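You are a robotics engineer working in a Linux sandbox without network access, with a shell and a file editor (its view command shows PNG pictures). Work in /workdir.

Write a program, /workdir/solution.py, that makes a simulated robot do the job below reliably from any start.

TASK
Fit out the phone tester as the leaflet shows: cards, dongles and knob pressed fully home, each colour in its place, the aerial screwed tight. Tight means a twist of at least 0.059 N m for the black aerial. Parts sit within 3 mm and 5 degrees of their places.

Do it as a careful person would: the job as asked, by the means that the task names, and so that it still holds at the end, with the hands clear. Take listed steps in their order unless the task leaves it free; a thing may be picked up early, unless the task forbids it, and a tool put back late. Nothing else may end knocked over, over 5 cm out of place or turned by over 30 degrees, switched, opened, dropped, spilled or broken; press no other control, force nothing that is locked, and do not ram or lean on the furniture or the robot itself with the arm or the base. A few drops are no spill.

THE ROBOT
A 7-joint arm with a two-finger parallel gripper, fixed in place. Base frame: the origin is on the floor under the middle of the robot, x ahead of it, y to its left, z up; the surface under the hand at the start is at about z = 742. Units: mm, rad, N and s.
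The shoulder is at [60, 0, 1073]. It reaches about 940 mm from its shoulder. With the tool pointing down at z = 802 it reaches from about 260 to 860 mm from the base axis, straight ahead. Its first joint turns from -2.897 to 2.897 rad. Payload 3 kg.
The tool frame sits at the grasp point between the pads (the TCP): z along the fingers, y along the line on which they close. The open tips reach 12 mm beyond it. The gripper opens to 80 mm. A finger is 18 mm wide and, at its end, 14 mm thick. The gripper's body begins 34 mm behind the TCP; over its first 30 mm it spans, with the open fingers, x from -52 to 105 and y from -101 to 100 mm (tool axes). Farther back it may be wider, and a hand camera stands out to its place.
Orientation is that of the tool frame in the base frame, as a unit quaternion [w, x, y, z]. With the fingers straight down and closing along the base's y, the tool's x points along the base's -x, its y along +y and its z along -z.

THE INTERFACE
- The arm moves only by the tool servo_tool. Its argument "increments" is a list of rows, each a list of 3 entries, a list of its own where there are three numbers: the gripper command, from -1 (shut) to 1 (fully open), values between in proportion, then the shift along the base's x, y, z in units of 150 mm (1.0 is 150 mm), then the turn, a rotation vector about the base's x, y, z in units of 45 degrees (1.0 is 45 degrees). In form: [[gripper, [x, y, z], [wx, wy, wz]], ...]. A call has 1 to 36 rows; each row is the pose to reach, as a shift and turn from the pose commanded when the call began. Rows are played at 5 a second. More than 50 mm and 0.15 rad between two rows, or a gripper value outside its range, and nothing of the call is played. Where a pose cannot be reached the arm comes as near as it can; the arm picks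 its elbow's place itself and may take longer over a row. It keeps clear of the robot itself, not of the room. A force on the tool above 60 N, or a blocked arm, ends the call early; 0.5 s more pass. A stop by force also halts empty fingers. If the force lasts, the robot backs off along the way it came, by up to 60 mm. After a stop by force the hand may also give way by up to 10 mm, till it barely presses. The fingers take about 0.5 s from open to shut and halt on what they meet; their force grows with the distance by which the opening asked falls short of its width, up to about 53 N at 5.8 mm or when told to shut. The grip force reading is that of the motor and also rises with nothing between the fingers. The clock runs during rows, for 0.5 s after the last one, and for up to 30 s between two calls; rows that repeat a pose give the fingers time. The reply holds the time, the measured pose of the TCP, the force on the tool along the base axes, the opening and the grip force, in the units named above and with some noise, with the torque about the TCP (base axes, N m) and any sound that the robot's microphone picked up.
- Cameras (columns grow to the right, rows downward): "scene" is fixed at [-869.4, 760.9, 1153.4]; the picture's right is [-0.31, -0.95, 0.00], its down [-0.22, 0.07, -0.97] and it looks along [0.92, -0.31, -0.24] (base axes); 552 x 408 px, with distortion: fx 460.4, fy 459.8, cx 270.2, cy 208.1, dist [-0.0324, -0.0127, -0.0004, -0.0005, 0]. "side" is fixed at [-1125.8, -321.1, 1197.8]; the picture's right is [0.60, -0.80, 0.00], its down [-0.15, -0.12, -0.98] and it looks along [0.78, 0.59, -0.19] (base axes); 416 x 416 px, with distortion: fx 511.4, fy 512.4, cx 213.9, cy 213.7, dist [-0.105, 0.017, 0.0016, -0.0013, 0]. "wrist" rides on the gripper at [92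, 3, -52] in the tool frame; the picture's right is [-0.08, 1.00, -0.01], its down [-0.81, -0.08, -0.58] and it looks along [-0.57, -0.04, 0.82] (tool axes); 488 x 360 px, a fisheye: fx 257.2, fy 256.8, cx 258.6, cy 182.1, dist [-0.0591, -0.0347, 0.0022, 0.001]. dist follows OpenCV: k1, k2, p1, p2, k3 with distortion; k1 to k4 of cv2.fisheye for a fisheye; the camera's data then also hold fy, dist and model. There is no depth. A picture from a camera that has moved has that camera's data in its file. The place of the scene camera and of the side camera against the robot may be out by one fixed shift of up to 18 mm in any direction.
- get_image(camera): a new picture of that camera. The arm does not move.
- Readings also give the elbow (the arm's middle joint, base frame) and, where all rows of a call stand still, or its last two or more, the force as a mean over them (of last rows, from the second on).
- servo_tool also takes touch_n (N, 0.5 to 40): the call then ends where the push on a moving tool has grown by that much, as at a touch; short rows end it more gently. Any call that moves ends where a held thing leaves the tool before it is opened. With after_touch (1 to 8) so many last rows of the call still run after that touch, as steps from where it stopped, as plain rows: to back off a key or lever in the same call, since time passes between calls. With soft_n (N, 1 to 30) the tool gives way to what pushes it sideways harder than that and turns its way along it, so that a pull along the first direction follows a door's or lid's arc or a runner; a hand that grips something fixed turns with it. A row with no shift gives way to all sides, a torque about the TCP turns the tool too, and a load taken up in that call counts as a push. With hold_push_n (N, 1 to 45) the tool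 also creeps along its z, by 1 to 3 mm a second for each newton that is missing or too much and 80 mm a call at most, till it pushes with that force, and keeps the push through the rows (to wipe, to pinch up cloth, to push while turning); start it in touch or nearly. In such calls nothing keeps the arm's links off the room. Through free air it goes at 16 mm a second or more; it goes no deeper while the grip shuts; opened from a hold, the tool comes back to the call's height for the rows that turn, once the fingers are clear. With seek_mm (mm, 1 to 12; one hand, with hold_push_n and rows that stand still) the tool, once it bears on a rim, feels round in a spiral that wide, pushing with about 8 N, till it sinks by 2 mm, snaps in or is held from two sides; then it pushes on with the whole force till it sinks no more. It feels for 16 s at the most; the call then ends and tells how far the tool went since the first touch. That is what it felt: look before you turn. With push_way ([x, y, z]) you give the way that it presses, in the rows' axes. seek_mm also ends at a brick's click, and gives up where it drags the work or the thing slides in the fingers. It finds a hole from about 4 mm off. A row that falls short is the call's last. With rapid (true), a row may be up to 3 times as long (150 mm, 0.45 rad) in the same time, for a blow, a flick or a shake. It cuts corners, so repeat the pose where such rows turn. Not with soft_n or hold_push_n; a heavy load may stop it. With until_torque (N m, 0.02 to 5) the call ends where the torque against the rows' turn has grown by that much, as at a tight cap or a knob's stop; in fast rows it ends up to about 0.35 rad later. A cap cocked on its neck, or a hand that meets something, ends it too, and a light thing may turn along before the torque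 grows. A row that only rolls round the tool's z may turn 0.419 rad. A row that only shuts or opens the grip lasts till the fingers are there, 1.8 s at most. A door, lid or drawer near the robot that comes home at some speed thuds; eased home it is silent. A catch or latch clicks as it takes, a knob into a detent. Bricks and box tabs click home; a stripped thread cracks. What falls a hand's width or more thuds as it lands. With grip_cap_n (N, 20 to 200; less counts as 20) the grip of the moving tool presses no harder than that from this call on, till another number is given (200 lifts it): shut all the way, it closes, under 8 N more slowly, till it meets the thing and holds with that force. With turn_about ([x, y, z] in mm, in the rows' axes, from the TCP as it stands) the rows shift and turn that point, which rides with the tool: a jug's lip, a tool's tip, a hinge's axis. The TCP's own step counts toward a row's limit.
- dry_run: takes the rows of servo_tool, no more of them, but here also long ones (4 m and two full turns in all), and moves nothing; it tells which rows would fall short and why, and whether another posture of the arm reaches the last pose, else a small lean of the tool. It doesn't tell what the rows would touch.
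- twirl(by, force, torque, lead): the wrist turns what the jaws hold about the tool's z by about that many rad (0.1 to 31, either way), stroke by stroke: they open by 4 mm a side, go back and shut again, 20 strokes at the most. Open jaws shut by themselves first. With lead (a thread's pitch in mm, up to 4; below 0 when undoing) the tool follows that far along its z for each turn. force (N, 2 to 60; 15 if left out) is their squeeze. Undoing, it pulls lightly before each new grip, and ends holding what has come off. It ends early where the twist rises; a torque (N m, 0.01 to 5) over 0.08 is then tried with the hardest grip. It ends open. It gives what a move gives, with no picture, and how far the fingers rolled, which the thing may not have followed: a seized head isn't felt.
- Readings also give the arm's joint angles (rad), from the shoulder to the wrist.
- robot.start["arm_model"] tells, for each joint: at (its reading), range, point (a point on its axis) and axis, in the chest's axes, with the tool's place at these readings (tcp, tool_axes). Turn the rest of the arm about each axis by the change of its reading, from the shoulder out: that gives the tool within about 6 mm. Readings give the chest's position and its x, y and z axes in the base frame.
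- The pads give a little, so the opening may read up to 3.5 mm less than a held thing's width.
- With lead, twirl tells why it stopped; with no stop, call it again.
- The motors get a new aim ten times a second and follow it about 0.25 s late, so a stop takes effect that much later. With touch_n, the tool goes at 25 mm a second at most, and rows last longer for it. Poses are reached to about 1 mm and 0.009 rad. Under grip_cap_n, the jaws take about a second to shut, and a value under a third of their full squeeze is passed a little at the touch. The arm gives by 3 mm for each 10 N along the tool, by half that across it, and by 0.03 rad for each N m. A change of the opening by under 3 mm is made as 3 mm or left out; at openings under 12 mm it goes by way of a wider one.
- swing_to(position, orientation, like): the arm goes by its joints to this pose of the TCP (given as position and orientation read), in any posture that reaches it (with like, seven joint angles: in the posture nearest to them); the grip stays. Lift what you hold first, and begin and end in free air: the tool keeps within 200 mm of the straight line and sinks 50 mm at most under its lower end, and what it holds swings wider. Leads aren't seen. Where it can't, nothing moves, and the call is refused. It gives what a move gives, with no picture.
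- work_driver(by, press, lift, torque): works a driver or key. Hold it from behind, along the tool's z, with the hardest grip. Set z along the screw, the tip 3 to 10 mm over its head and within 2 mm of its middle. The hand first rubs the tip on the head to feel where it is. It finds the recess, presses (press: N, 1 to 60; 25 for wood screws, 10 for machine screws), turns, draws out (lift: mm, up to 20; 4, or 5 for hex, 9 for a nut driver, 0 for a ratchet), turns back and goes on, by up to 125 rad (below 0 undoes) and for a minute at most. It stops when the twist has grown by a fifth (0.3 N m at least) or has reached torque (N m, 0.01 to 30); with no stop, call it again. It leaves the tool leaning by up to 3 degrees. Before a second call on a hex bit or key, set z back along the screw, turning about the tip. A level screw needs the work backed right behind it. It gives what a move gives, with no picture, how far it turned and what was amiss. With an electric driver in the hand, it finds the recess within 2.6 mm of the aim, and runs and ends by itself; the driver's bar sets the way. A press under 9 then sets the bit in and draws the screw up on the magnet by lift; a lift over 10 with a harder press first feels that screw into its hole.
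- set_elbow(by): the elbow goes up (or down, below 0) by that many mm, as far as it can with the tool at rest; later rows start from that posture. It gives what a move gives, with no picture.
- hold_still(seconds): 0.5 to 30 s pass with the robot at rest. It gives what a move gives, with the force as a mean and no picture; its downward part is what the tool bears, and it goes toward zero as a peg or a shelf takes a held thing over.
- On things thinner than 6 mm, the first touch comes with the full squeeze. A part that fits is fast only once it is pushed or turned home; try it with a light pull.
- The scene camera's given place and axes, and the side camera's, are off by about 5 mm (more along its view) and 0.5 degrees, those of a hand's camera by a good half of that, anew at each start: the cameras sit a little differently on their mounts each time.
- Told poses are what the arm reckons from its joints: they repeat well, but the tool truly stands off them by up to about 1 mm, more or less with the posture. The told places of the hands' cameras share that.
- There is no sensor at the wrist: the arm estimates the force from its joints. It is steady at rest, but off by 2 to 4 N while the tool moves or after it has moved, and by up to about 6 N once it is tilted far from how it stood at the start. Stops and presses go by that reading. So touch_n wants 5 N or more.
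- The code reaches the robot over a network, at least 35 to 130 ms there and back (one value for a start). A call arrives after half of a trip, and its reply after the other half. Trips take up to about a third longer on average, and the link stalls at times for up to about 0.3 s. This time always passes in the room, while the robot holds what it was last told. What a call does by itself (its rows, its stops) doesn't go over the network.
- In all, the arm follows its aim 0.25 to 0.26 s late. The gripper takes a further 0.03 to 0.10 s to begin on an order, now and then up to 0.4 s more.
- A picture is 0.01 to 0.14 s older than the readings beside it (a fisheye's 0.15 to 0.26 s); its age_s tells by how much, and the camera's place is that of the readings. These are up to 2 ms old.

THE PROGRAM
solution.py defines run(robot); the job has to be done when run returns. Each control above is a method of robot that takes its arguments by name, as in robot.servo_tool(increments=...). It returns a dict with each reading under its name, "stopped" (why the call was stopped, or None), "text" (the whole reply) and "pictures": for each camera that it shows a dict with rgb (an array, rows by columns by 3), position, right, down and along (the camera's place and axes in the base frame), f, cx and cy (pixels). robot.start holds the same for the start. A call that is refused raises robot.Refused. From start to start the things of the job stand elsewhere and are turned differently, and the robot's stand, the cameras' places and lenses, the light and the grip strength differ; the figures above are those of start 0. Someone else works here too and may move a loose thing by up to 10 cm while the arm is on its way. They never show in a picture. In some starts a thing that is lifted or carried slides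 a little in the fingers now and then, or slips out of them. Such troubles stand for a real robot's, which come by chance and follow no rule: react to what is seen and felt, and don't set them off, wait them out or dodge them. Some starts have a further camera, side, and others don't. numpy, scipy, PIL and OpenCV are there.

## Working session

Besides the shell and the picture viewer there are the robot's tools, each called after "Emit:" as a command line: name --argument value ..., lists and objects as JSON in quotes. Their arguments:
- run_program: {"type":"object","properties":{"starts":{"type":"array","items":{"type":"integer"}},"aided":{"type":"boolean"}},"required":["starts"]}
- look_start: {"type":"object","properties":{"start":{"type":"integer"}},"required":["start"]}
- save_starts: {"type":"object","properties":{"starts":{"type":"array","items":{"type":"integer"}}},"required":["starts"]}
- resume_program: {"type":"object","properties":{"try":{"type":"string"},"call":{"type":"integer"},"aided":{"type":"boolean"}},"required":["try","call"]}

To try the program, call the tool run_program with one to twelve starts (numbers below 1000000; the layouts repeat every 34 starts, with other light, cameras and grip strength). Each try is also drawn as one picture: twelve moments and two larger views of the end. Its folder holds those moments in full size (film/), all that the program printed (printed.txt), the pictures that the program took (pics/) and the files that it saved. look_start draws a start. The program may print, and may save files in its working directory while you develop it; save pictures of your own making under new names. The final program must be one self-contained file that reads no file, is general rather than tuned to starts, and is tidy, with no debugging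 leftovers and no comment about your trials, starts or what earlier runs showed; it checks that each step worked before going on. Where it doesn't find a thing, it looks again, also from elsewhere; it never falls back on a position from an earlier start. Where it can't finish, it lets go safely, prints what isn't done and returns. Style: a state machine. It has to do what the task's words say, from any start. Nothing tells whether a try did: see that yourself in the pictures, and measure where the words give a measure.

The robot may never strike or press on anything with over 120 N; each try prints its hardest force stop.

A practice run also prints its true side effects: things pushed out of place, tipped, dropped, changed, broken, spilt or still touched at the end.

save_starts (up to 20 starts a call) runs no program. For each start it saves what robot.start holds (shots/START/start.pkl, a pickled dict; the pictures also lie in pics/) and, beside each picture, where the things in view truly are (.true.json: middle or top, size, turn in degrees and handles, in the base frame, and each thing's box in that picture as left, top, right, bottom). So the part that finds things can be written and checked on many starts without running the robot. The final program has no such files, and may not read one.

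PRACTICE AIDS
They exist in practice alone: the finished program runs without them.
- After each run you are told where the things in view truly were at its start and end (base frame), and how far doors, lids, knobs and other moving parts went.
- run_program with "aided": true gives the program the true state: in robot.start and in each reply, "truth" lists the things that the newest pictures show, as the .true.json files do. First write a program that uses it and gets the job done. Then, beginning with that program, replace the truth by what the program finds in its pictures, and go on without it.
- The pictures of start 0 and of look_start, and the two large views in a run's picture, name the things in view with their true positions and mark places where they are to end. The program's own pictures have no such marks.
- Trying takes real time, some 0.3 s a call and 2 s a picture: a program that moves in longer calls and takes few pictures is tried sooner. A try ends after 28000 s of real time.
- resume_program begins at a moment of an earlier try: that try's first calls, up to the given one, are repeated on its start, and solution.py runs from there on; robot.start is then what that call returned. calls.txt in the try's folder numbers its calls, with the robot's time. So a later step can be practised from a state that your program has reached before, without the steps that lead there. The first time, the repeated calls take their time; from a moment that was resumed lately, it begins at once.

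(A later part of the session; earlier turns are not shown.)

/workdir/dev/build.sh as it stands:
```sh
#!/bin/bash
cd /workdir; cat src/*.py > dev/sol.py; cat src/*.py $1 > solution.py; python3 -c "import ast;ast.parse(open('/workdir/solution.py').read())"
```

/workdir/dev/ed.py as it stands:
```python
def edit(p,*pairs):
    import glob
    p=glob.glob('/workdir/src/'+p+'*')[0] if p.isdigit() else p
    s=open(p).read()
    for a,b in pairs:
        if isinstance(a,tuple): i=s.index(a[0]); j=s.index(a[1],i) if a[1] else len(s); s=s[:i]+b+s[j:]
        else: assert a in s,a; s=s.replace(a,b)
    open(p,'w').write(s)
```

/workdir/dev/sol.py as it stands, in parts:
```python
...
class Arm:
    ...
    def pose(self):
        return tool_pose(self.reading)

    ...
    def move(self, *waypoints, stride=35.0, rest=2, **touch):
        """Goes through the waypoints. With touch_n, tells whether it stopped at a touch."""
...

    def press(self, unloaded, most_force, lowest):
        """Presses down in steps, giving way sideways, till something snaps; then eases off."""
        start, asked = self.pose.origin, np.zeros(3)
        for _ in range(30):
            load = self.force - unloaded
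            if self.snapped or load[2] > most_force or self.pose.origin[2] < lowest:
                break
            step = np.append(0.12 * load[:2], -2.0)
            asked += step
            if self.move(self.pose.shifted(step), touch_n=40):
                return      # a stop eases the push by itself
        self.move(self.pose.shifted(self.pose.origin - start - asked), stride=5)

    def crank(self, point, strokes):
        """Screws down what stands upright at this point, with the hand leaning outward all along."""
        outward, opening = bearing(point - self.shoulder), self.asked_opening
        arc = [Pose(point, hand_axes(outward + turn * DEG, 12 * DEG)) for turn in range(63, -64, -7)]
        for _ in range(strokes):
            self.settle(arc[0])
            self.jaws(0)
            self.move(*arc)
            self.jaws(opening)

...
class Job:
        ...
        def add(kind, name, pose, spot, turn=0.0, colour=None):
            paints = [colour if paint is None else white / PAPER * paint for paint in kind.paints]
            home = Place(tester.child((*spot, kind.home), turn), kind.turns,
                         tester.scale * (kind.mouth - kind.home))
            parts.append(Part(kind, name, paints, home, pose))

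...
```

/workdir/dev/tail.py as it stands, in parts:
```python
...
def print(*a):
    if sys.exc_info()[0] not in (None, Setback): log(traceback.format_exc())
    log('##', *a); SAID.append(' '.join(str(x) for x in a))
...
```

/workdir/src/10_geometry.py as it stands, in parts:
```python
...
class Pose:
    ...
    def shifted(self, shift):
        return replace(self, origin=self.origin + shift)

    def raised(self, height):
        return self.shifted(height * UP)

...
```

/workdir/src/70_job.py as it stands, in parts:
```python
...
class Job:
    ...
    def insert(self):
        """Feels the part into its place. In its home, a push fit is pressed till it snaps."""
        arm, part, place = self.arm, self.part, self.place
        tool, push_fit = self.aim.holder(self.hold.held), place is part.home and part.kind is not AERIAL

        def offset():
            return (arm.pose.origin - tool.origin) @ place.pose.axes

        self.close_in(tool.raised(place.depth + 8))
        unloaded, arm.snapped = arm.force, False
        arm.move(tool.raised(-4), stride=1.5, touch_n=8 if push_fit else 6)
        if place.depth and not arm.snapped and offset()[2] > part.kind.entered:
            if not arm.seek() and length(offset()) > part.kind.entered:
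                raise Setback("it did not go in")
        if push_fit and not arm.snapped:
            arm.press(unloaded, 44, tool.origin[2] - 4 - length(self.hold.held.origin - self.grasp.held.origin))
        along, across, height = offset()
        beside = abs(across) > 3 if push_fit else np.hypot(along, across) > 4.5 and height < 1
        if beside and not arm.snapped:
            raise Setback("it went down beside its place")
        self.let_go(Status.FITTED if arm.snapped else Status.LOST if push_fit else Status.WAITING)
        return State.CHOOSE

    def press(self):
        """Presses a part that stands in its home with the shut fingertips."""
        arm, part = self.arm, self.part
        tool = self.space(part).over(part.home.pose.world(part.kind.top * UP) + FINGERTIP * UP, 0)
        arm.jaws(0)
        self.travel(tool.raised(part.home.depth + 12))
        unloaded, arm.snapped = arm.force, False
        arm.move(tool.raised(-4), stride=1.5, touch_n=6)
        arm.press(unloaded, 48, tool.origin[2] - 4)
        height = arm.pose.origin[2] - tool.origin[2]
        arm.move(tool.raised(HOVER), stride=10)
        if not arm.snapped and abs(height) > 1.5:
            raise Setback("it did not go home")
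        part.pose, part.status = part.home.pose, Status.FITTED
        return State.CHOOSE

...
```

```bash
cd /workdir/dev && python3 - <<'E'
from ed import edit
edit('50',(('    def press(self','    def crank'),'''    def press(self, unloaded, most_force, lowest):
        """Presses down in steps, giving way sideways, till something snaps; then eases off.
        Tells whether it snapped or got as low as it may."""
        start, asked, stopped = self.pose.origin, np.zeros(3), False
        for _ in range(30):
            load, through = self.force - unloaded, self.snapped or self.pose.origin[2] < lowest
            if through or stopped or load[2] > most_force:
                break
            step = np.append(0.12 * load[:2], -2.0)
            asked += step
            stopped = self.move(self.pose.shifted(step), touch_n=40)
        if asked.any() and not stopped:     # a stop eases the push by itself
            self.move(self.pose.shifted(self.pose.origin - start - asked), stride=5)
        return through

'''))
edit('70',
('''        arm.move(tool.raised(-4), stride=1.5, touch_n=8 if push_fit else 6)
        if place.depth and not arm.snapped and offset()[2] > part.kind.entered:
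''','''        arm.move(tool.raised(-4), stride=1.5, touch_n=6)
        if place.depth and not arm.press(unloaded, 14 if push_fit else 3, tool.origin[2] + part.kind.entered):
'''))
E
cd .. && dev/build.sh dev/tail.py && sed -n '/def insert/,/def press/p' src/70_job.py; cat src/10_geometry.py
```

```text
    def insert(self):
        """Feels the part into its place. In its home, a push fit is pressed till it snaps."""
        arm, part, place = self.arm, self.part, self.place
        tool, push_fit = self.aim.holder(self.hold.held), place is part.home and part.kind is not AERIAL

        def offset():
            return (arm.pose.origin - tool.origin) @ place.pose.axes

        self.close_in(tool.raised(place.depth + 8))
        unloaded, arm.snapped = arm.force, False
        arm.move(tool.raised(-4), stride=1.5, touch_n=6)
        if place.depth and not arm.press(unloaded, 14 if push_fit else 3, tool.origin[2] + part.kind.entered):
            if not arm.seek() and length(offset()) > part.kind.entered:
                raise Setback("it did not go in")
        if push_fit and not arm.snapped:
            arm.press(unloaded, 44, tool.origin[2] - 4 - length(self.hold.held.origin - self.grasp.held.origin))
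        along, across, height = offset()
        beside = abs(across) > 3 if push_fit else np.hypot(along, across) > 4.5 and height < 1
        if beside and not arm.snapped:
            raise Setback("it went down beside its place")
        self.let_go(Status.FITTED if arm.snapped else Status.LOST if push_fit else Status.WAITING)
        return State.CHOOSE

    def press(self):
# ---------------------------------------------------------------------------------------------
# Geometry
# ---------------------------------------------------------------------------------------------

def rotation(vector):
    return cv2.Rodrigues(np.array(vector, float))[0]


def rotation_vector(axes):
    return Rotation.from_matrix(axes).as_rotvec()


def wrap(angle):
    return (angle + np.pi) % (2 * np.pi) - np.pi


def length(vectors):
    return np.linalg.norm(vectors, axis=-1)


def unit(vectors):
    return vectors / (length(vectors)[..., None] + 1e-9)


def towards(heading):
    return np.stack([np.cos(heading), np.sin(heading), np.zeros_like(heading)], axis=-1)


def bearing(vector):
    return float(np.arctan2(vector[1], vector[0]))


def swing(start, end):
    """The rotation vector of the shortest turn from one direction to another."""
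    across = np.cross(start, end)
    return unit(across) * np.arctan2(length(across), np.dot(start, end))


@dataclass(frozen=True, eq=False)
class Pose:
    """A frame. Coordinates in it are nominal ones, which its scale turns into mm."""
    origin: np.ndarray
    axes: np.ndarray
    scale: float = 1.0

    @staticmethod
    def level(origin, yaw=0.0, scale=1.0):
        return Pose(np.array(origin, float), rotation(yaw * UP), scale)

    @property
    def yaw(self):
        return bearing(self.axes[:, 0])

    @property
    def tilt(self):
        return np.arccos(np.clip(self.axes[2, 2], -1, 1))

    def world(self, points):
        return self.origin + self.scale * np.asarray(points, float) @ self.axes.T

    def local(self, points):
        return (points - self.origin) @ self.axes / self.scale

    def child(self, offset=(0, 0, 0), yaw=0.0):
        return Pose(self.world(offset), self.axes @ rotation(yaw * UP), self.scale)

    def shifted(self, shift):
        return replace(self, origin=self.origin + shift)

    def raised(self, height):
        return self.shifted(height * UP)

    def turned(self, vector, about):
        turn = rotation(vector)
        return Pose(about + turn @ (self.origin - about), turn @ self.axes, self.scale)

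    def nudged(self, step):
        """Moved by (shift, rotation vector, growth), all in its own axes."""
        return Pose(self.origin + self.axes @ step[:3], self.axes @ rotation(step[3:6]),
                    self.scale * (1 + step[6]))

    def carrying(self, inner):
        """The pose of something that is given in this frame."""
        return Pose(self.origin + self.axes @ inner.origin, self.axes @ inner.axes, inner.scale)

    def holder(self, inner):
        """The frame within which this pose is inner."""
        axes = self.axes @ inner.axes.T
        return Pose(self.origin - axes @ inner.origin, axes)

    def within(self, outer):
        """This pose, given in another frame."""
        return Pose((self.origin - outer.origin) @ outer.axes, outer.axes.T @ self.axes, self.scale)


@dataclass(frozen=True, eq=False)
class Edges:
    """Points on edges. tone weighs the colour step from outside to inside; zero takes any."""
    points: np.ndarray
    along: np.ndarray
    outward: np.ndarray
    tone: np.ndarray

    @staticmethod
    def of(points, along, outward, tone):
        return Edges(*(np.broadcast_to(np.asarray(column, float), np.shape(points))
                       for column in (points, along, outward, tone)))

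    @staticmethod
    def line(start, end, outward, tone, spacing):
        start, end = np.array(start, float), np.array(end, float)
        count = int(np.clip(length(end - start) / spacing, 2, 24))
        shares = np.arange(1, count + 1)[:, None] / (count + 1)
        return Edges.of(start + shares * (end - start), unit(end - start), outward, tone)

    @staticmethod
    def polygon(corners, height, tone, spacing):
        """A level polygon whose corners run anticlockwise."""
        corners = [np.array([x, y, height], float) for x, y in corners]
        return Edges.join(Edges.line(a, b, unit(np.cross(b - a, UP)), tone, spacing)
                          for a, b in zip(corners, corners[1:] + corners[:1]))

    @staticmethod
    def join(several):
        columns = zip(np.empty((4, 0, 3)), *((e.points, e.along, e.outward, e.tone) for e in several))
        return Edges(*(np.vstack(column) for column in columns))

    def only(self, keep):
        return Edges(self.points[keep], self.along[keep], self.outward[keep], self.tone[keep])

    def placed(self, pose):
        return Edges(pose.world(self.points), self.along @ pose.axes.T, self.outward @ pose.axes.T,
                     self.tone)


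ANY_TONE = (0, 0, 0)
DARKER = (-0.4, -0.4, -0.2)
PALER = (-1.0, 0, 1.7)      # in a view whose channels are sorted
SHINIER = (-0.3, 0, 1.1)


def rectangle(x, y, width, depth):
    return [(x + i * width / 2, y + j * depth / 2) for i, j in ((-1, -1), (1, -1), (1, 1), (-1, 1))]


class Box:
    def __init__(self, xs, ys, zs):
        self.low, self.high = np.sort(np.array([xs, ys, zs], float), axis=1).T
        self.middle, self.half = (self.low + self.high) / 2, (self.high - self.low) / 2
        self.corners = np.array(list(itertools.product(xs, ys, zs)), float)

    @staticmethod
    def upright(width, depth, foot, top, x=0.0, y=0.0):
        return Box((x - width / 2, x + width / 2), (y - depth / 2, y + depth / 2), (foot, top))

    def distance(self, points):
        beyond = np.array([np.abs(points[..., i] - self.middle[i]) - self.half[i] for i in range(3)])
        return np.linalg.norm(np.maximum(beyond, 0), axis=0) + np.minimum(beyond.max(axis=0), 0)

    def surface(self, spacing):
        ticks = [np.linspace(a, b, int((b - a) / spacing) + 2) for a, b in zip(self.low, self.high)]
        points = np.stack(np.meshgrid(*ticks), axis=-1).reshape(-1, 3)
        return points[self.distance(points) > -1e-6]

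    def facets(self, spacing):
        """Small patches of the faces: their middles, and their normals scaled by their areas."""
        counts = np.ceil(2 * self.half / spacing).astype(int)
        cell = 2 * self.half / counts
        for index, axis, side in itertools.product(np.ndindex(*counts), range(3), (-1, 1)):
            if not 0 <= index[axis] + side < counts[axis]:
                normal = side * np.eye(3)[axis]
                yield self.low + cell * (index + (normal + 1) / 2), normal * cell.prod() / cell[axis]

    def entry(self, eye, rays, margin=0.0):
        """The multiple of each ray at which it meets the box; infinite if it misses."""
        first, second = (np.array([(side[..., i] / (rays[..., i] + 1e-9)) for i in range(3)])
                         for side in (self.low - margin - eye, self.high + margin - eye))
        enter, leave = np.minimum(first, second).max(axis=0), np.maximum(first, second).min(axis=0)
        return np.where((enter < leave) & (leave > 0), enter, np.inf)

    def hides(self, eye, points, margin):
        return self.entry(eye, points - eye, margin) < 1

    def outline(self, eye, tone=ANY_TONE, spacing=2.5):
        lines, basis = [], np.eye(3)
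        for axis, i, j in itertools.product(range(3), (-1, 1), (-1, 1)):
            one, other = i * basis[axis - 1], j * basis[axis - 2]
            middle = self.middle + (one + other) * self.half
            if ((eye - middle) @ one > 0) != ((eye - middle) @ other > 0):
                half = basis[axis] * self.half
                lines.append(Edges.line(middle - half, middle + half, one + other, tone, spacing))
        return Edges.join(lines)


class Cylinder(Box):
    """An upright cylinder, which may taper. It hides what its bounding box hides."""

    def __init__(self, radius, foot, top, top_radius=None):
        super().__init__((-radius, radius), (-radius, radius), (foot, top))
        self.ends = ((radius, foot), (top_radius or radius, top))
        self.corners = np.vstack([radius * towards(np.arange(0, 360, 30) * DEG) + height * UP
                                  for radius, height in self.ends])

    def surface(self, spacing):
        return np.linspace(*np.split(self.corners, 2), int(2 * self.half[2] / spacing) + 2).reshape(-1, 3)

    def facets(self, spacing):
        count = int(2 * self.half[2] / spacing) + 1
        for radius, height in np.linspace(*self.ends, 2 * count + 1)[1::2]:
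            for way in towards(np.arange(0, 360, 45) * DEG):
                yield radius * way + height * UP, way * radius * QUARTER * self.half[2] / count

    def outline(self, eye, tone=ANY_TONE, spacing=2.5):
        lines = []
        for (radius, height), face in zip(self.ends, (-1, 1)):
            ring = towards(np.arange(0, 2 * np.pi, spacing / radius))
            ring = ring[(ring @ eye > radius) != (face * (eye[2] - height) > 0)]
            lines.append(Edges.of(radius * ring + height * UP, np.cross(UP, ring),
                                  ring + face * UP, tone))
        if length(eye[:2]) > 2 * self.half[0]:
            for side in (-1, 1):
                out = towards(bearing(eye) + side * np.arccos(self.half[0] / length(eye[:2])))
                foot, top = (radius * out + height * UP for radius, height in self.ends)
                lines.append(Edges.line(foot, top, out, tone, spacing))
        return Edges.join(lines)


@dataclass(frozen=True, eq=False)
class Body:
    """Solids at a pose."""
    pose: Pose
    solids: tuple

    def corners(self):
        return self.pose.world(np.vstack([solid.corners for solid in self.solids]))

    def surface(self, spacing=5.0):
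        return self.pose.world(np.vstack([solid.surface(spacing) for solid in self.solids]))

    def distance(self, points):
        points = self.pose.local(points)
        return self.pose.scale * np.min([solid.distance(points) for solid in self.solids], axis=0)

    def entry(self, eye, rays, margin=0.0):
        eye, rays = self.pose.local(eye), rays @ self.pose.axes / self.pose.scale
        return np.min([solid.entry(eye, rays, margin) for solid in self.solids], axis=0)

    def hides(self, eye, points):
        return self.entry(eye, points - eye, 1.5) < 1


def outline_of(solids, tone=ANY_TONE, spacing=2.5):
    """A function that gives the outline of these solids as an eye sees it."""
    def outline(eye):
        lines = []
        for solid in solids:
            edges = solid.outline(eye, tone, spacing)
            for other in solids:
                if other is not solid:
                    edges = edges.only(~other.hides(eye, edges.points, 0.2))
            lines.append(edges)
        return Edges.join(lines)
    return outline
```

```bash
cd /workdir; cat src/30_vision.py
```

```text
# ---------------------------------------------------------------------------------------------
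# Pictures, and the fitting of outlines to them
# ---------------------------------------------------------------------------------------------

def tool_pose(reading):
    w, x, y, z = reading["orientation"]
    return Pose(np.array(reading["position"], float), Rotation.from_quat([x, y, z, w]).as_matrix())


def told_camera(picture):
    axes = np.array([picture["right"], picture["down"], picture["along"]], float).T
    return Pose(np.array(picture["position"], float), Rotation.from_matrix(axes).as_matrix())


def blurred(image, sigma):
    return cv2.GaussianBlur(image, (0, 0), sigma)


def sample(image, pixels):
    """The image's values at a list or a table of (column, row) places."""
    table = np.ascontiguousarray(pixels if pixels.ndim == 3 else pixels[None], np.float32)
    values = cv2.remap(image, table, None, cv2.INTER_LINEAR) if table.size else table
    return values.reshape(pixels.shape[:-1] + image.shape[2:])


class Mount:
    """How far the wrist camera sits off its told place, as a step for Pose.nudged."""

    def __init__(self):
        self.error = np.zeros(7)


class View:
    """A picture of the wrist camera, with the hand as it stood."""

    def __init__(self, picture, tool, opening, mount):
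        self.rgb = np.asarray(picture["rgb"], np.float32)
        self.told, self.tool, self.mount = told_camera(picture), tool, mount
        self.focal = np.array([picture["f"], picture.get("fy", picture["f"])])
        self.centre = np.array([picture["cx"], picture["cy"]])
        self.lens = np.append(np.asarray(picture["dist"], float)[3::-1], 1.0)
        self.hand = Body(tool, fingers(round(opening)) + PALM)
        lit = cv2.findNonZero((blurred(self.rgb.max(axis=2), 1.5) > 30).astype(np.uint8))
        field = np.zeros(self.rgb.shape[:2], np.float32)
        if lit is not None:
            cv2.fillConvexPoly(field, cv2.convexHull(lit), 1.0)
        self.field = cv2.erode(field, np.ones((9, 9)), borderValue=0)

    @property
    def camera(self):
        return self.told.nudged(self.mount.error)

    @property
    def eye(self):
        return self.camera.origin

    def sorted_against(self, grey):
        """The view balanced on this grey, with the channels of each pixel in falling order."""
        view = copy.copy(self)
        view.rgb = -np.sort(blurred(self.rgb, 0.5) * np.float32(-grey.mean() / grey))
        return view

    def project(self, points):
        points = self.camera.local(points)
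        angle = np.arctan2(length(points[..., :2]), points[..., 2])
        radius = angle * np.polyval(self.lens, np.minimum(angle, 1.2) ** 2)
        return self.centre + self.focal * unit(points[..., :2]) * radius[..., None]

    def rays(self):
        """The direction in which each pixel looks."""
        offsets = (np.dstack(np.indices(self.field.shape)[::-1]) - self.centre) / self.focal
        angles = np.linspace(0, 1.2, 200)
        angle = np.interp(length(offsets), angles * np.polyval(self.lens, angles ** 2), angles)
        return np.dstack([unit(offsets) * np.sin(angle)[..., None], np.cos(angle)]) @ self.camera.axes.T

    def sees(self, points, screens=()):
        seen = sample(self.field, self.project(points)) > 0.5
        for body in (self.hand, *screens):
            seen[seen] = ~body.hides(self.eye, points[seen])
        return seen

    def colours(self, points):
        return sample(self.rgb, self.project(points))


def edge_strength(step, tone):
    """How well colour steps from outside to inside agree with the tones that are expected."""
    return np.where(tone.any(axis=-1), (step * tone).sum(axis=-1), length(step) / 1.5)


class Trace:
    """The visible part of an outline in one view, and the picture's edges next to it."""
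    FAINT = 6.0

    def __init__(self, view, pose, outline, screens=()):
        edges = outline(pose.local(view.eye))
        self.view, self.edges = view, edges.only(view.sees(pose.world(edges.points), screens))
        self.pixels = self.project(pose)
        along = unit(self.project(pose, 0.2 * self.edges.along) - self.pixels)
        outward = self.project(pose, 0.2 * self.edges.outward) - self.pixels
        normals = along[:, ::-1] * (-1, 1)
        self.normals = normals * np.sign((normals * outward).sum(axis=1))[:, None]
        self.targets, self.found = self.pixels, np.zeros(len(self.pixels), bool)

    def project(self, pose, offset=0.0):
        return self.view.project(pose.world(self.edges.points + offset))

    def scores(self, pose, steps, blur):
        """How much edge the outline lies on after each of these steps."""
        thin = slice(None, None, len(self.pixels) // 120 + 1)
        slopes = np.array([self.project(pose.nudged(1e-3 * way)) - self.project(pose)
                           for way in np.eye(7)])[:, thin] / 1e-3
        pixels = self.project(pose)[thin] + np.tensordot(steps, slopes, 1)
        image, across = blurred(self.view.rgb, blur), (blur + 0.3) * self.normals[thin]
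        step = sample(image, pixels - across) - sample(image, pixels + across)
        strength = edge_strength(step, self.edges.tone[thin])
        return (strength / (np.abs(strength) + 25) * sample(self.view.field, pixels)).sum(axis=1)

    def snap(self, reach):
        """Finds the best edge within reach (px) of each point."""
        offsets = np.arange(-reach - 1, reach + 1.01, 0.25)
        lines = self.pixels[:, None] + offsets[:, None] * self.normals[:, None]
        along = (self.normals[:, ::-1] * (-1, 1))[:, None]
        profile = sum(sample(self.view.rgb, lines + k * along) for k in (-1, 0, 1)) / 3
        strength = edge_strength(profile[:, :-6] - profile[:, 6:], self.edges.tone[:, None])
        before, here, after = strength[:, :-2], strength[:, 1:-1], strength[:, 2:]
        offsets = offsets[4:-4]
        peaks = np.where((here >= before) & (here > after) & (here > self.FAINT), here, 0)
        best = np.arange(len(peaks)), (peaks / (1 + (2 * offsets / reach) ** 2)).argmax(axis=1)
        bend = np.minimum(before[best] - 2 * here[best] + after[best], -1e-6)
        offset = offsets[best[1]] + np.clip(0.125 * (before[best] - after[best]) / bend, -0.2, 0.2)
        self.targets, self.found = self.pixels + offset[:, None] * self.normals, peaks[best] > 0
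        return self

    def misses(self, pose):
        return ((self.project(pose) - self.targets) * self.normals).sum(axis=1)[self.found]


def doubt(x=0.0, y=0.0, z=0.0, roll=0.0, pitch=0.0, yaw=0.0, size=0.0):
    """How far a pose may be out, in its own axes; angles in degrees."""
    return np.array([x, y, z, roll * DEG, pitch * DEG, yaw * DEG, size])


def robust_step(misses, spread, tolerance):
    """The step that makes misses(step) small, given the spread that is expected of it."""
    ways = np.diag(spread)[spread > 0]
    amounts = np.zeros(len(ways))
    for _ in range(5):
        now = misses(amounts @ ways)
        slopes = np.array([misses(amounts @ ways + 0.01 * way) - now for way in ways]) / 0.01
        weighted = slopes * 2 / (1 + (now / tolerance) ** 2)
        amounts -= np.linalg.solve(weighted @ slopes.T + np.eye(len(ways)), weighted @ now + amounts)
    return amounts @ ways


@dataclass(frozen=True, eq=False)
class Fit:
    pose: Pose
    visible: int     # points of the outline,
    support: float   # and the share of them that lie on edges of the pictures
    traces: list

    def sure(self, what, least_support=0.7):
        if self.support < least_support:
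            raise Setback(f"{what} was not found")
        return self.pose


def traces_of(views, pose, outline, screens):
    traces = (Trace(view, pose, outline, screens) for view in views)
    return [trace for trace in traces if len(trace.pixels)]


def search(views, guess, outline, spread, screens=()):
    """The step from the guess at which the outline lies best, by a search that narrows."""
    traces = traces_of(views, guess, outline, screens)
    draws, best = np.random.default_rng(0), np.zeros((1, 7))
    for width, blur in ((2.2, 2.0), (0.7, 1.5), (0.3, 1.0), (0.12, 0.7)):
        tries = best[draws.integers(len(best), size=2500)] + draws.uniform(-width, width, (2500, 7))
        tries = np.vstack([best, tries]) * (spread > 0)
        score = sum(trace.scores(guess, tries * spread, blur) for trace in traces)
        best = tries[np.argsort(0.2 * length(tries) ** 2 - score)[:25]]
    return best[0] * spread


def fit(views, guess, outline, spread, screens=(), wide=False):
    """Fits an outline to the views. wide: the guess may be out by more than a few pixels."""
    pose = guess.nudged(search(views, guess, outline, spread, screens)) if wide else guess
    start = pose
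    for reach in (3.5, 2.5, 1.5):
        traces = [trace.snap(reach) for trace in traces_of(views, pose, outline, screens)]
        if traces:
            pose = start.nudged(robust_step(
                lambda step: np.concatenate([t.misses(start.nudged(step)) for t in traces]),
                spread, reach / 4))
    hits = sum((np.abs(trace.misses(pose)) < 1).sum() for trace in traces)
    visible = sum(len(trace.pixels) for trace in traces)
    return Fit(pose, visible, hits / max(visible, 15), traces)


def refit(views, guess, outline, frame, spread, screens=()):
    """A wide fit whose spread is given in another frame than the thing's own."""
    inner = guess.within(frame)
    found = fit(views, frame, lambda eye: outline(inner.local(eye)).placed(inner), spread, screens,
                wide=True)
    return replace(found, pose=found.pose.carrying(inner))


def best_fit(fits):
    return max(fits, key=lambda found: found.support)


def calibrate(traces, tester, mount):
    """Corrects the camera's mount from traces of the tester, and gives the tester's pose."""
    def misses(step):
        mount.error = step[7:]
        return np.concatenate([trace.misses(tester.nudged(step[:7])) for trace in traces])

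    spread = np.concatenate([doubt(20, 20, 20, yaw=5, size=0.1), doubt(1, 1, 1, 0.12, 0.12, 0.12)])
    step = robust_step(misses, spread, 0.7)
    mount.error = step[7:]
    return tester.nudged(step[:7])


class Chart:
    """A grid of points on a plane, on which views can be laid out true to scale."""

    def __init__(self, pose, half_width, half_depth, cell):
        xs, ys = (np.arange(-half, half + cell / 2, cell) for half in (half_width, half_depth))
        self.pose, self.cell = pose, cell
        self.points = pose.world(np.stack([*np.meshgrid(xs, ys), np.zeros((len(ys), len(xs)))], -1))

    def stencil(self, patches, yaw, size):
        """Draws (corners, value) patches about their origin; gives the drawing and its extent."""
        turn = size * rotation(yaw * UP)[:2, :2] / self.cell
        outlines = [np.array(corners) @ turn.T for corners, _ in patches]
        half = np.ceil(np.abs(np.vstack(outlines)).max(axis=0)).astype(int) + 1
        drawing, extent = np.zeros((2, *(2 * half[::-1] + 1)), np.float32)
        for corners, (_, value) in zip(outlines, patches):
            corners = [np.round(16 * (corners + half)).astype(np.int32)]
            cv2.fillPoly(drawing, corners, float(value), shift=4)
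            cv2.fillPoly(extent, corners, 1.0, shift=4)
        return drawing, extent

    def likeness(self, image, seen, patches, yaw=0.0, size=1.0):
        """The correlation of the seen image with the patches, placed at each point."""
        def summed(values, weights):
            return cv2.filter2D(values, -1, weights, borderType=cv2.BORDER_CONSTANT)

        drawing, extent = self.stencil(patches, yaw, size)
        seen = seen.astype(np.float32)
        image = image.astype(np.float32) * seen
        count = np.maximum(summed(seen, extent), 1)
        mean, drawn = summed(image, extent) / count, summed(seen, drawing) / count
        variance = np.maximum(summed(image ** 2, extent) / count - mean ** 2, 0) + 50
        drawn_variance = np.maximum(summed(seen, drawing ** 2) / count - drawn ** 2, 0) + 0.01
        match = (summed(image, drawing) / count - mean * drawn) / np.sqrt(variance * drawn_variance)
        return match * np.minimum(1.25 * count / extent.sum(), 1)

    def peak(self, scores, yaw=0.0, size=1.0):
        """The best score and the level pose that it stands for."""
        cell = np.unravel_index(scores.argmax(), scores.shape)
        return scores[cell], Pose.level(self.points[cell], self.pose.yaw + yaw, self.pose.scale * size)

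    def peaks(self, scores, count, apart):
        """The cells and poses of the best few scores that stand so far apart."""
        for _ in range(count):
            cell = np.unravel_index(scores.argmax(), scores.shape)
            scores = np.where(length(self.points - self.points[cell]) < apart, -np.inf, scores)
            yield cell, replace(self.pose, origin=self.points[cell])


def best_of(scored):
    return max(scored, key=lambda entry: entry[0])
```

```bash
cd /workdir; cat src/40_finders.py
```

```text
# ---------------------------------------------------------------------------------------------
# Finding the things
# ---------------------------------------------------------------------------------------------

def spot_tester(view):
    """A rough pose of the tester, a dark board with two rows of pale sockets, or None."""
    camera = view.camera
    level = ROUGH_BENCH_HEIGHT + BOARD + 5
    middle = camera.origin + camera.axes[:, 2] * (level - camera.origin[2]) / camera.axes[2, 2]
    chart = Chart(Pose.level(middle), 510, 510, 3)
    red, seen = blurred(view.colours(chart.points)[..., 0], 0.9), view.sees(chart.points)
    case = [(rectangle(0, 0, 235, 165), 1), (rectangle(0, 0, *BOARD_SIZE), 0)]
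    sockets = [(rectangle(0, 0, 176, 108), 0)] + [
        (rectangle(*box.middle[:2], *2 * box.half[:2]), 1) for box in CARD_SOCKETS + USB_SOCKETS]
    _, rough = best_of(chart.peak(chart.likeness(red, seen, case, yaw) / 2
                                  + chart.likeness(red, seen, sockets, yaw), yaw)
                       for yaw in np.arange(0, 360, 7.5) * DEG)
    pitch = COLUMNS[1] - COLUMNS[0]
    found = best_fit(fit([view], rough.child((shift, 0, -BOARD - 5), turn), tester_outline,
                         doubt(7, 6, 5, yaw=3, size=0.05), wide=True)
                     for shift in (-pitch, 0, pitch) for turn in (0, np.pi))
    return found.pose if found.support > 0.8 else None


def find_rack(views, tester, kind, screens):
    """The fit of the dark block in which parts of this kind stand."""
    width, depth, height = 2 * kind.rack[0].half
    patches = [(rectangle(0, 0, width + 50, depth + 30), 1), (rectangle(0, 0, width, depth), 0)]
    chart = Chart(tester.child((0, 0, height - 4)), 350, 210, 3)
    seen = np.array([view.sees(chart.points, screens) for view in views])
    shades = np.array([view.colours(chart.points).min(axis=2) for view in views])
    shade = (shades * seen).sum(axis=0) / np.maximum(seen.sum(axis=0), 1)
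    yaws = np.arange(-90, 90, 5) * DEG
    scores = np.array([chart.likeness(shade, seen.sum(axis=0) > 2, patches, yaw) for yaw in yaws])
    fits = []
    for cell, rough in chart.peaks(scores.max(axis=0), 5, 40):
        rough = rough.child((0, 0, 4 - height), yaws[scores.argmax(axis=0)[cell]])
        parts = [Body(rough.child((0, y, kind.rest)), kind.solids) for y in SEATS]
        fits.append(fit(views, rough, outline_of(kind.rack, DARKER, 5), doubt(9, 4, yaw=2),
                        screens + parts, wide=True))
    return best_fit(fits)


def find_leaflet(view, tester):
    """The fit of the leaflet, which stands behind the tester, by its dark drawings."""
    patches = [(rectangle(0, 145, 440, 270), 1)] + [(corners, 0) for corners in DARK_DRAWINGS]
    bench, scored = tester.origin[2], []
    for back, yaw in itertools.product(range(60, 286, 25), np.arange(-24, 25, 8) * DEG):
        stand = replace(tester, scale=1.0).child((0, back, 0), yaw)
        chart = Chart(sheet_of(stand).child((0, 138, 0)), 420, 156, 6)
        shade, seen = view.colours(chart.points).mean(axis=2), view.sees(chart.points)
        on_bench = np.abs(chart.points[..., 2] - bench) < 16
        scored += [chart.peak(chart.likeness(shade, seen, patches, 0, size) * on_bench, 0, size)
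                   for size in (0.85, 0.93, 1.01, 1.09)]
    _, rough = best_of(scored)
    stretch = (bench - view.eye[2]) / (rough.origin[2] - view.eye[2])
    rough = Pose(view.eye + stretch * (rough.origin - view.eye), rough.axes, rough.scale * stretch)
    return fit([view], rough, leaflet_outline, doubt(5, 5, 1, yaw=3, size=0.03), wide=True)


def disc_scores(views, chart, radius, tone, screens, far_weight=1.0):
    """For each point of a chart, how well the views agree on a disc of this tone there."""
    total, weight = 0.0, 8 * (1 + far_weight)
    for view in views:
        image = blurred(view.colours(chart.points) @ np.float32(tone), 0.7)
        seen, to_eye = view.sees(chart.points, screens), (view.eye - chart.points) @ chart.pose.axes
        for way in towards(np.arange(0, 360, 22.5) * DEG):
            inner, outer = (np.round(-way[1::-1] * (radius + side) / chart.cell).astype(int) for side in (-2, 2))
            step = np.roll(image, inner, (0, 1)) - np.roll(image, outer, (0, 1))
            counts = np.roll(seen, outer, (0, 1)) * np.where(to_eye @ way > 0, 1, far_weight)
            total, weight = total + counts * step / (np.abs(step) + 10), weight + counts
    return total / weight


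def find_standing(views, ground, half_width, kind, screens):
    """The fit of a round part that stands on this ground: the knob is known by its top's near
    rim, the aerial as a pile of dark discs."""
    def chart(height):
        return Chart(ground.child(height * UP), half_width, half_width, 2)

    scores = (disc_scores(views, chart(KNOB.top), 10.2, PALER, screens, 0.1) if kind is KNOB else
              sum(disc_scores(views, chart(height), 4.5, DARKER, screens) / 4 for height in (20, 35, 50, 65)))
    fits = [(scores[cell], fit(views, rough, kind.outline, doubt(1.5, 1.5), screens, wide=True))
            for cell, rough in chart(0).peaks(scores, 5, 15)]
    return best_of((2 * score + found.support, found) for score, found in fits)[1]


COLOUR_BINS = (36, 36, 20)


def colour_bins(rgb):
    """Sorts colours by their redness, blueness and brightness, most finely near grey."""
    red, green, blue = np.moveaxis(np.log(rgb + 20), -1, 0)
    hues = [6 * np.arcsinh(5 * (other - green)) + 18 for other in (red, blue)]
    return np.ravel_multi_index(np.int32([*hues, 2.5 * (red + green + blue) - 23]), COLOUR_BINS, mode="clip")


def colour_odds(bins):
    """The logarithm of how common each colour is among these."""
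    counts = np.bincount(bins, minlength=np.prod(COLOUR_BINS)).reshape(COLOUR_BINS)
    return np.log(gaussian_filter(counts / max(len(bins), 1), 0.6).ravel() + 2e-4)


def paint_odds(colour, surroundings):
    """The colour odds of a paint in any shade, with some sheen, grain and light from its surroundings."""
    draws = np.random.default_rng(0)
    shade, sheen, tint = draws.uniform(size=(3, 6000, 1))
    looks = colour + 0.8 * (2 * tint - 1) ** 3 * (surroundings * np.mean(colour) / np.mean(surroundings) - colour)
    grain = draws.normal(0, 1.5 + 0.01 * np.max(colour) + 0.04 * np.ptp(colour), looks.shape)
    return colour_odds(colour_bins(np.clip(looks * (0.5 + 1.2 * shade ** 1.5) + 50 * sheen ** 4 - 6 + grain, 0, 255)))


class Evidence:
    """For each paint of a part, how much likelier each pixel of a view is to show that paint
    than what is known to lie behind it."""

    def __init__(self, view, ground, paints, bodies):
        rays, bins = view.rays(), colour_bins(blurred(view.rgb, 0.6))
        depths = np.array([(ground.origin[2] - view.eye[2]) / np.minimum(rays[..., 2], -0.01)]
                          + [body.entry(view.eye, rays) for body in bodies])
        free = (view.field > 0) & np.isinf(view.hand.entry(view.eye, rays, 1.5))
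        behind, heights = depths.argmin(axis=0), view.eye[2] + depths.min(axis=0) * rays[..., 2]
        bare = free & (behind == behind[free].min())
        bench = np.median(view.rgb[bare], axis=0)
        usual = np.maximum(colour_odds(bins[bare]), paint_odds(0.7 * bench, bench) - 1.6)[bins] - (behind > 0)
        for (index, body), top in itertools.product(enumerate(bodies, 1), (False, True)):
            # The part may cover much of a face, so only colours that most strips of it have count.
            face = free & (behind == index) & ((heights > body.corners()[:, 2].max() - 1) == top)
            strips = [strip for pixels in (bins[face], bins.T[face.T])
                      for strip in np.array_split(pixels, 1 if body.solids is SHEET else 5) if len(strip)]
            if strips:
                odds = np.quantile([colour_odds(strip)[bins[face]] for strip in strips], 0.3, axis=0)
                usual[face] = np.maximum(usual[face], odds)
        images = np.float32([np.clip(paint_odds(paint, bench)[bins] - usual, -2.5, 1.5) for paint in paints])
        broad = blurred(np.where(free, images[0], -1), 25 * view.focal[0] / length(view.eye - ground.origin))
        self.view, self.depth = view, np.float32(depths.min(axis=0) * free)
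        self.images = np.vstack(images - 1.5 * np.maximum(broad + 0.5, 0))

    def locate(self, points):
        """The column, row and distance at which the view has these points."""
        return np.concatenate([self.view.project(points), length(points - self.view.eye)[..., None]], axis=-1,
                              dtype=np.float32)

    def at(self, spots, paints):
        """The evidence at a table of located points; none where they are hidden."""
        pixels = spots[..., :2].copy()
        seen = spots[..., 2] < sample(self.depth, pixels) + 2
        pixels[..., 1] += paints * len(self.depth)
        return np.where(seen, sample(self.images, pixels), -0.3)


class Match:
    """Finds the poses in which a part covers most of the evidence for it."""

    def __init__(self, views, ground, half_width, part, bodies):
        self.kind, self.size, self.draws = part.kind, ground.scale, np.random.default_rng(0)
        self.evidence = [Evidence(view, ground, part.paints, bodies) for view in views]
        solids = self.kind.solids
        facets = [(point - self.kind.middle, normal, paint) for paint, solid in enumerate(solids)
                  for point, normal in solid.facets(6.5)
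                  if all(other.distance(point + unit(normal)) > 0 for other in solids if other is not solid)]
        self.points, self.normals, self.paints = (np.float32(column) for column in zip(*facets))
        self.normals *= 4 / length(self.normals).sum() / len(views)
        cell = 2 + half_width / 150
        floor = Chart(replace(ground, scale=1.0), half_width, half_width, cell).points
        self.cells = np.array([floor + height * UP for height in np.arange(1, 110, cell)])
        block = np.array([sum(some.at(some.locate(layer), 0) for some in self.evidence) for layer in self.cells])
        self.promise = gaussian_filter(block, 3 / cell) - gaussian_filter(block, 14 / cell) / 2
        for sheet in (body for body in bodies if body.solids is SHEET):
            self.promise[sheet.pose.local(self.cells)[..., 2] < 3] = -np.inf

    def scores(self, middles, axes):
        """The evidence that the part covers at each of these poses, over its mean area."""
        ways, total = self.size * axes.transpose(0, 2, 1), 0.0
        for some in self.evidence:
            middle = some.locate(middles[:, None])
            spots = middle + self.points @ ((some.locate(middles[:, None] + ways) - middle))
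            facing = np.float32(ways @ unit(some.view.eye - middles)[..., None])[..., 0] @ self.normals.T
            total = total + (np.maximum(facing, 0) * some.at(spots, self.paints)).sum(axis=1)
        return total

    def score(self, pose):
        return self.scores(pose.world(self.kind.middle)[None], pose.axes[None])[0]

    def take_best_pose(self):
        """Breeds the best pose round the most promising spot, and rules that spot out."""
        spot, draws, count = self.cells.reshape(-1, 3)[self.promise.argmax()], self.draws, 2000
        middles = spot + draws.normal(0, 0.15 * self.kind.top, (4 * count, 3))
        turns = Rotation.from_quat(draws.normal(size=(4 * count, 4)))
        for shake, keep in zip(np.geomspace(5, 0.3, 12), np.geomspace(300, 15, 12).astype(int)):
            best = np.argsort(-self.scores(middles, turns.as_matrix()))[:keep]
            pose = Pose(middles[best[0]], turns[best[0]].as_matrix(), self.size)
            parents, flips = draws.choice(best, count), np.eye(12, 3)[draws.integers(12, size=count)] * np.pi
            middles = middles[parents] + draws.normal(0, shake, (count, 3))
            turns = (turns[parents] * Rotation.from_rotvec(flips)
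                     * Rotation.from_rotvec(draws.normal(0, shake / 15, (count, 3))))
        self.promise[np.minimum(length(self.cells - spot), length(self.cells - pose.origin)) < 30] = -np.inf
        return pose.child(-self.kind.middle)


def level_under(point, ground, bodies):
    """The height of the bench, or of what stands on it, under a point."""
    return max(ground.origin[2], *(point[2] - body.entry(point, -UP) for body in bodies))


def bore_score(views, knob, screens):
    """Positive if the views of the knob's underside show the dark bore, negative if they do not."""
    scores = [0.0]
    for view in views:
        if unit(knob.local(view.eye))[2] < -0.25 and view.sees(knob.origin[None], screens)[0]:
            bore, face = (view.colours(knob.world(ring(radius, 0, ANY_TONE, 12).points)).mean(axis=1)
                          for radius in (1.5, 6.5))
            scores.append(0.85 - np.percentile(bore, 25) / (np.percentile(face, 25) + 1))
    return np.mean(scores)


def fit_in_home(views, part, bodies, most_rise=2.0):
    """The fit of a part that stands in its home, or up to so much higher."""
    screens = [body for body in bodies if part.kind is not KNOB or body.solids is not TESTER_FITTINGS]
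    return fit([part.contrasted(view) for view in views], part.home.pose.raised(most_rise / 2),
               part.kind.outline, doubt(0.5, 0.5, most_rise / 4), screens, wide=True)


def fit_knob(views, middle, ground, bodies):
    """The fit of a knob that stands or lies about here."""
    def best(poses, spread):
        fits = (refit(views, pose, KNOB.whole_outline, Pose.level(middle), spread, bodies) for pose in poses)
        return max(fits, key=lambda found: found.support + bore_score(views, found.pose, bodies))

    turns = [(0, 0), (0, 180)] + [(yaw, 90) for yaw in range(0, 360, 20)]
    poses = [Pose(middle, hand_axes(*np.radians(turn)), ground.scale).child(-KNOB.middle) for turn in turns]
    level = level_under(middle, ground, bodies)
    found = best([KNOB.settled(pose, level) for pose in poses], doubt(2, 2, 0.3, yaw=5))
    return best([found.pose, *poses], doubt(2, 2, 2.5, 8, 8, 5)) if level > ground.origin[2] else found


def find_knob(views, ground, half_width, part, bodies, _seats):
    """The merit and the pose of the knob, which has a pale patch however it lies."""
    on_shaft = fit_in_home(views, part, bodies, part.home.depth)
    if on_shaft.support > 0.68:
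        return 1.0, on_shaft.pose
    greys, heights, layers, found = [part.contrasted(view) for view in views], (17, 30, 43, 56), [], []
    for height in heights:
        chart = Chart(ground.child(height * UP), half_width, half_width, 2)
        room = np.min([body.distance(chart.points - 6 * UP) for body in bodies if body.solids is not SHEET],
                      axis=0, initial=height - 6)
        scores = disc_scores(views, chart, 9, SHINIER, bodies) + disc_scores(greys, chart, 10, PALER, bodies, 0.1)
        layers.append(scores / 2 * (room > 6) * (room < 20))
    scores, best_layer = np.max(layers, axis=0), np.argmax(layers, axis=0)
    for cell, spot in Chart(ground, half_width, half_width, 2).peaks(scores, 3, 25):
        knob = fit_knob(views, spot.world((heights[best_layer[cell]] - 6) * UP), ground, bodies)
        found.append((scores[cell] + knob.support * min(knob.visible / (25 * len(views)), 1) - 0.03, knob.pose))
    return best_of(found)


def find_part(views, ground, half_width, part, bodies, seats):
    """The merit and the pose of a part that sits in its home or one of these seats, or lies in
    any way within so far of a spot on the bench. Poses in which it would rest get some credit."""
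    kind, match = part.kind, Match(views, ground, half_width, part, bodies)

    def judged(pose, spread=doubt(1.2, 1.2, 1.2, 3, 3, 3), credit=0.0):
        found = refit(views, pose, kind.whole_outline, Pose.level(pose.world(kind.middle)), spread, bodies)
        NOTE.append((found.support, match.score(found.pose), credit, found.pose, match.score(pose), pose))
        sunk = np.clip(ground.origin[2] - 1 - Body(found.pose, kind.solids).corners()[:, 2].min(), 0, 3)
        support = found.support * min(found.visible / (30 * len(views)), 1)
        return support + 0.45 * match.score(found.pose) - 0.05 * sunk + credit, found.pose

    turns, leans = ((0, np.pi), (-22, 22)) if kind is CARD else ((0,), ())
    seated = [place.pose.child(yaw=turn) for place in (part.home, *seats) for turn in turns]
    cocked = [pose.turned(lean * DEG * pose.axes[:, 1], pose.origin).raised(6)
              for pose in seated[:2] for lean in leans]
    _, rough = best_of(judged(pose) for pose in [match.take_best_pose() for _ in range(3)] + cocked)
    middle = rough.world(kind.middle)
    level = level_under(middle, ground, bodies)
    alike = [rough.turned(np.pi * rough.axes @ turn, middle)
             for turn in (0 * UP, UP / 4, UP / 2, -UP / 4, *np.eye(3))]
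    propped = any(body.distance(Body(rough, kind.solids).surface()).min() < 5 for body in bodies)
    found = ([judged(pose, credit=-0.1 * (not propped)) for pose in alike]
             + [judged(kind.settled(pose, level), doubt(1.5, 1.5, 0.3, yaw=4), 0.12) for pose in alike]
             + [judged(pose, doubt(0.5, 0.5, 1.5, 1, 1), 0.17) for pose in seated])
    if best_of(found)[0] < 1:       # its colour tells little, so its edges have to lead
        lying = [Pose(middle, hand_axes(yaw * DEG, QUARTER), ground.scale).child(-kind.middle, roll)
                 for yaw in range(0, 360, 30) for roll in (0, QUARTER)]
        found += [judged(kind.settled(pose, level), doubt(8, 8, 0.3, yaw=8), 0.12) for pose in lying]
    return best_of(found)


NOTE = []
def lattice(xs, ys, zs):
    """Points that fill a block, given by its extent along each axis."""
    ticks = [np.unique(np.linspace(np.min(span), np.max(span), 5)) for span in (xs, ys, zs)]
    return np.stack(np.meshgrid(*ticks), axis=-1).reshape(-1, 3)


def colour_at(views, points, screens=(), share=1.0):
    """The colour at these points, from the share of the samples that has the least sheen."""
    colours = np.vstack([view.colours(points)[view.sees(points, screens)] for view in views])
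    if len(colours) < 5:
        raise Setback("a colour could not be seen")
    return np.median(colours[np.argsort(colours.min(axis=1))[:int(share * len(colours))]], axis=0)


def name_colours(colours, white, palette):
    """Gives each colour its own name from the palette."""
    def features(rgb):
        logs = np.log(np.array(rgb, float) + 15)
        brightness = logs.mean(axis=1, keepdims=True)
        return np.hstack([logs - brightness, 0.5 * (brightness - brightness.mean())])

    cost = length(features(PAPER * np.array(colours) / white)[:, None]
                  - features(list(palette.values()))) ** 2
    rows, names = linear_sum_assignment(cost)
    if cost[rows, names].sum() > 0.55 * cost.mean() * len(rows):
        raise Setback("the colours could not be told apart")
    return [list(palette)[name] for name in names]


def tab_turn(views, card, height, screens=()):
    """0 if the white tab is at the +x end of this card's top, else half a turn."""
    ends = [colour_at(views, card.child(yaw=turn).world(lattice((15.5, 18.5), (-1.5, 1.5), height)),
                      screens).min() for turn in (0, np.pi)]
    return 0.0 if ends[0] > ends[1] else np.pi


def read_plan(view, leaflet):
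    """From the leaflet's view from above: the paper's white, and for cards and for dongles the
    colour, spot and turn of each."""
    sheet = sheet_of(leaflet)
    border = Edges.polygon(rectangle(0, 0, 199, 130), 0, DARKER, 8)
    drawing = fit([view], replace(sheet.child((*PLAN_MIDDLE, 0)), scale=sheet.scale * PLAN_SCALE),
                  lambda _eye: border, doubt(2, 2, 2, yaw=0.5), wide=True).sure("the view from above")
    white, plan = colour_at([view], drawing.world(lattice((-80, 80), (-88, -74), 0))), {}
    for kind, row in ((CARD, CARD_ROW), (DONGLE, DONGLE_ROW)):
        tops = [drawing.child((x, row, 0), QUARTER) for x in COLUMNS]
        patch = lattice((-0.25, 0.25), (-0.17, 0.17), 0) * (*kind.widths[::-1], 0)
        names = name_colours([colour_at([view], top.world(patch)) for top in tops], white, kind.palette)
        plan[kind] = [(name, (x, row), QUARTER + (kind is CARD and tab_turn([view], top, 0)))
                      for name, x, top in zip(names, COLUMNS, tops)]
    return white, plan


def read_rack(views, rack, kind, white):
    """For each colour's name, the pose of that part in the rack and how it looks."""
    poses = [rack.child((0, y, kind.rest)) for y in SEATS]
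    patch = lattice((-0.25, 0.25), 0, (30, 47)) * (kind.widths[1], 0, 1)
    colours = [colour_at(views, pose.world(patch), [Body(other, kind.solids) for other in poses if other is not pose], 0.6)
               for pose in poses]
    if kind is CARD:
        poses = [pose.child(yaw=tab_turn(views, pose, 47)) for pose in poses]
    return dict(zip(name_colours(colours, white, kind.palette), zip(poses, colours)))
```

```bash
cd /workdir/dev; cat > t76.py <<'E'
import glob,pickle,numpy as np,os
n=0
for d in sorted(glob.glob('/workdir/runs/0[123]*/rec.pkl')):
    try: D=pickle.load(open(d,'rb'))
    except Exception as e: continue
    if not isinstance(D,dict) or 'rec' not in D: continue
    n+=1; last={}; touched=set()
    for r in D['rec']:
        for t in r.get('truth') or []:
            nm=t['name'].replace(' test','').replace('silver ','').replace('black aerial','aerial'); c=np.array(t['centre'])
            if nm in last and np.linalg.norm(c-last[nm])>4 and nm not in touched: print(d.split('/')[-2],r['n'],r['state'],r['part'],'|',nm,last[nm],c)
            last[nm]=c
        if r['state']=='PICK': touched.add(r['part'])
print(n)
E
python3 t76.py
```

```text
021_start1 501 PICK aerial | aerial [463. 476. 779.] [378. 492. 740.]
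021_start9 242 FIND yellow dongle | aerial [385. 508. 789.] [381. 491. 787.]
024_start18 283 FIND green card | tester leaflet [336. 904. 893.] [336. 910. 893.]
026_start58 117 FIND yellow dongle | orange dongle [427. 541. 774.] [428. 535. 775.]
106
```

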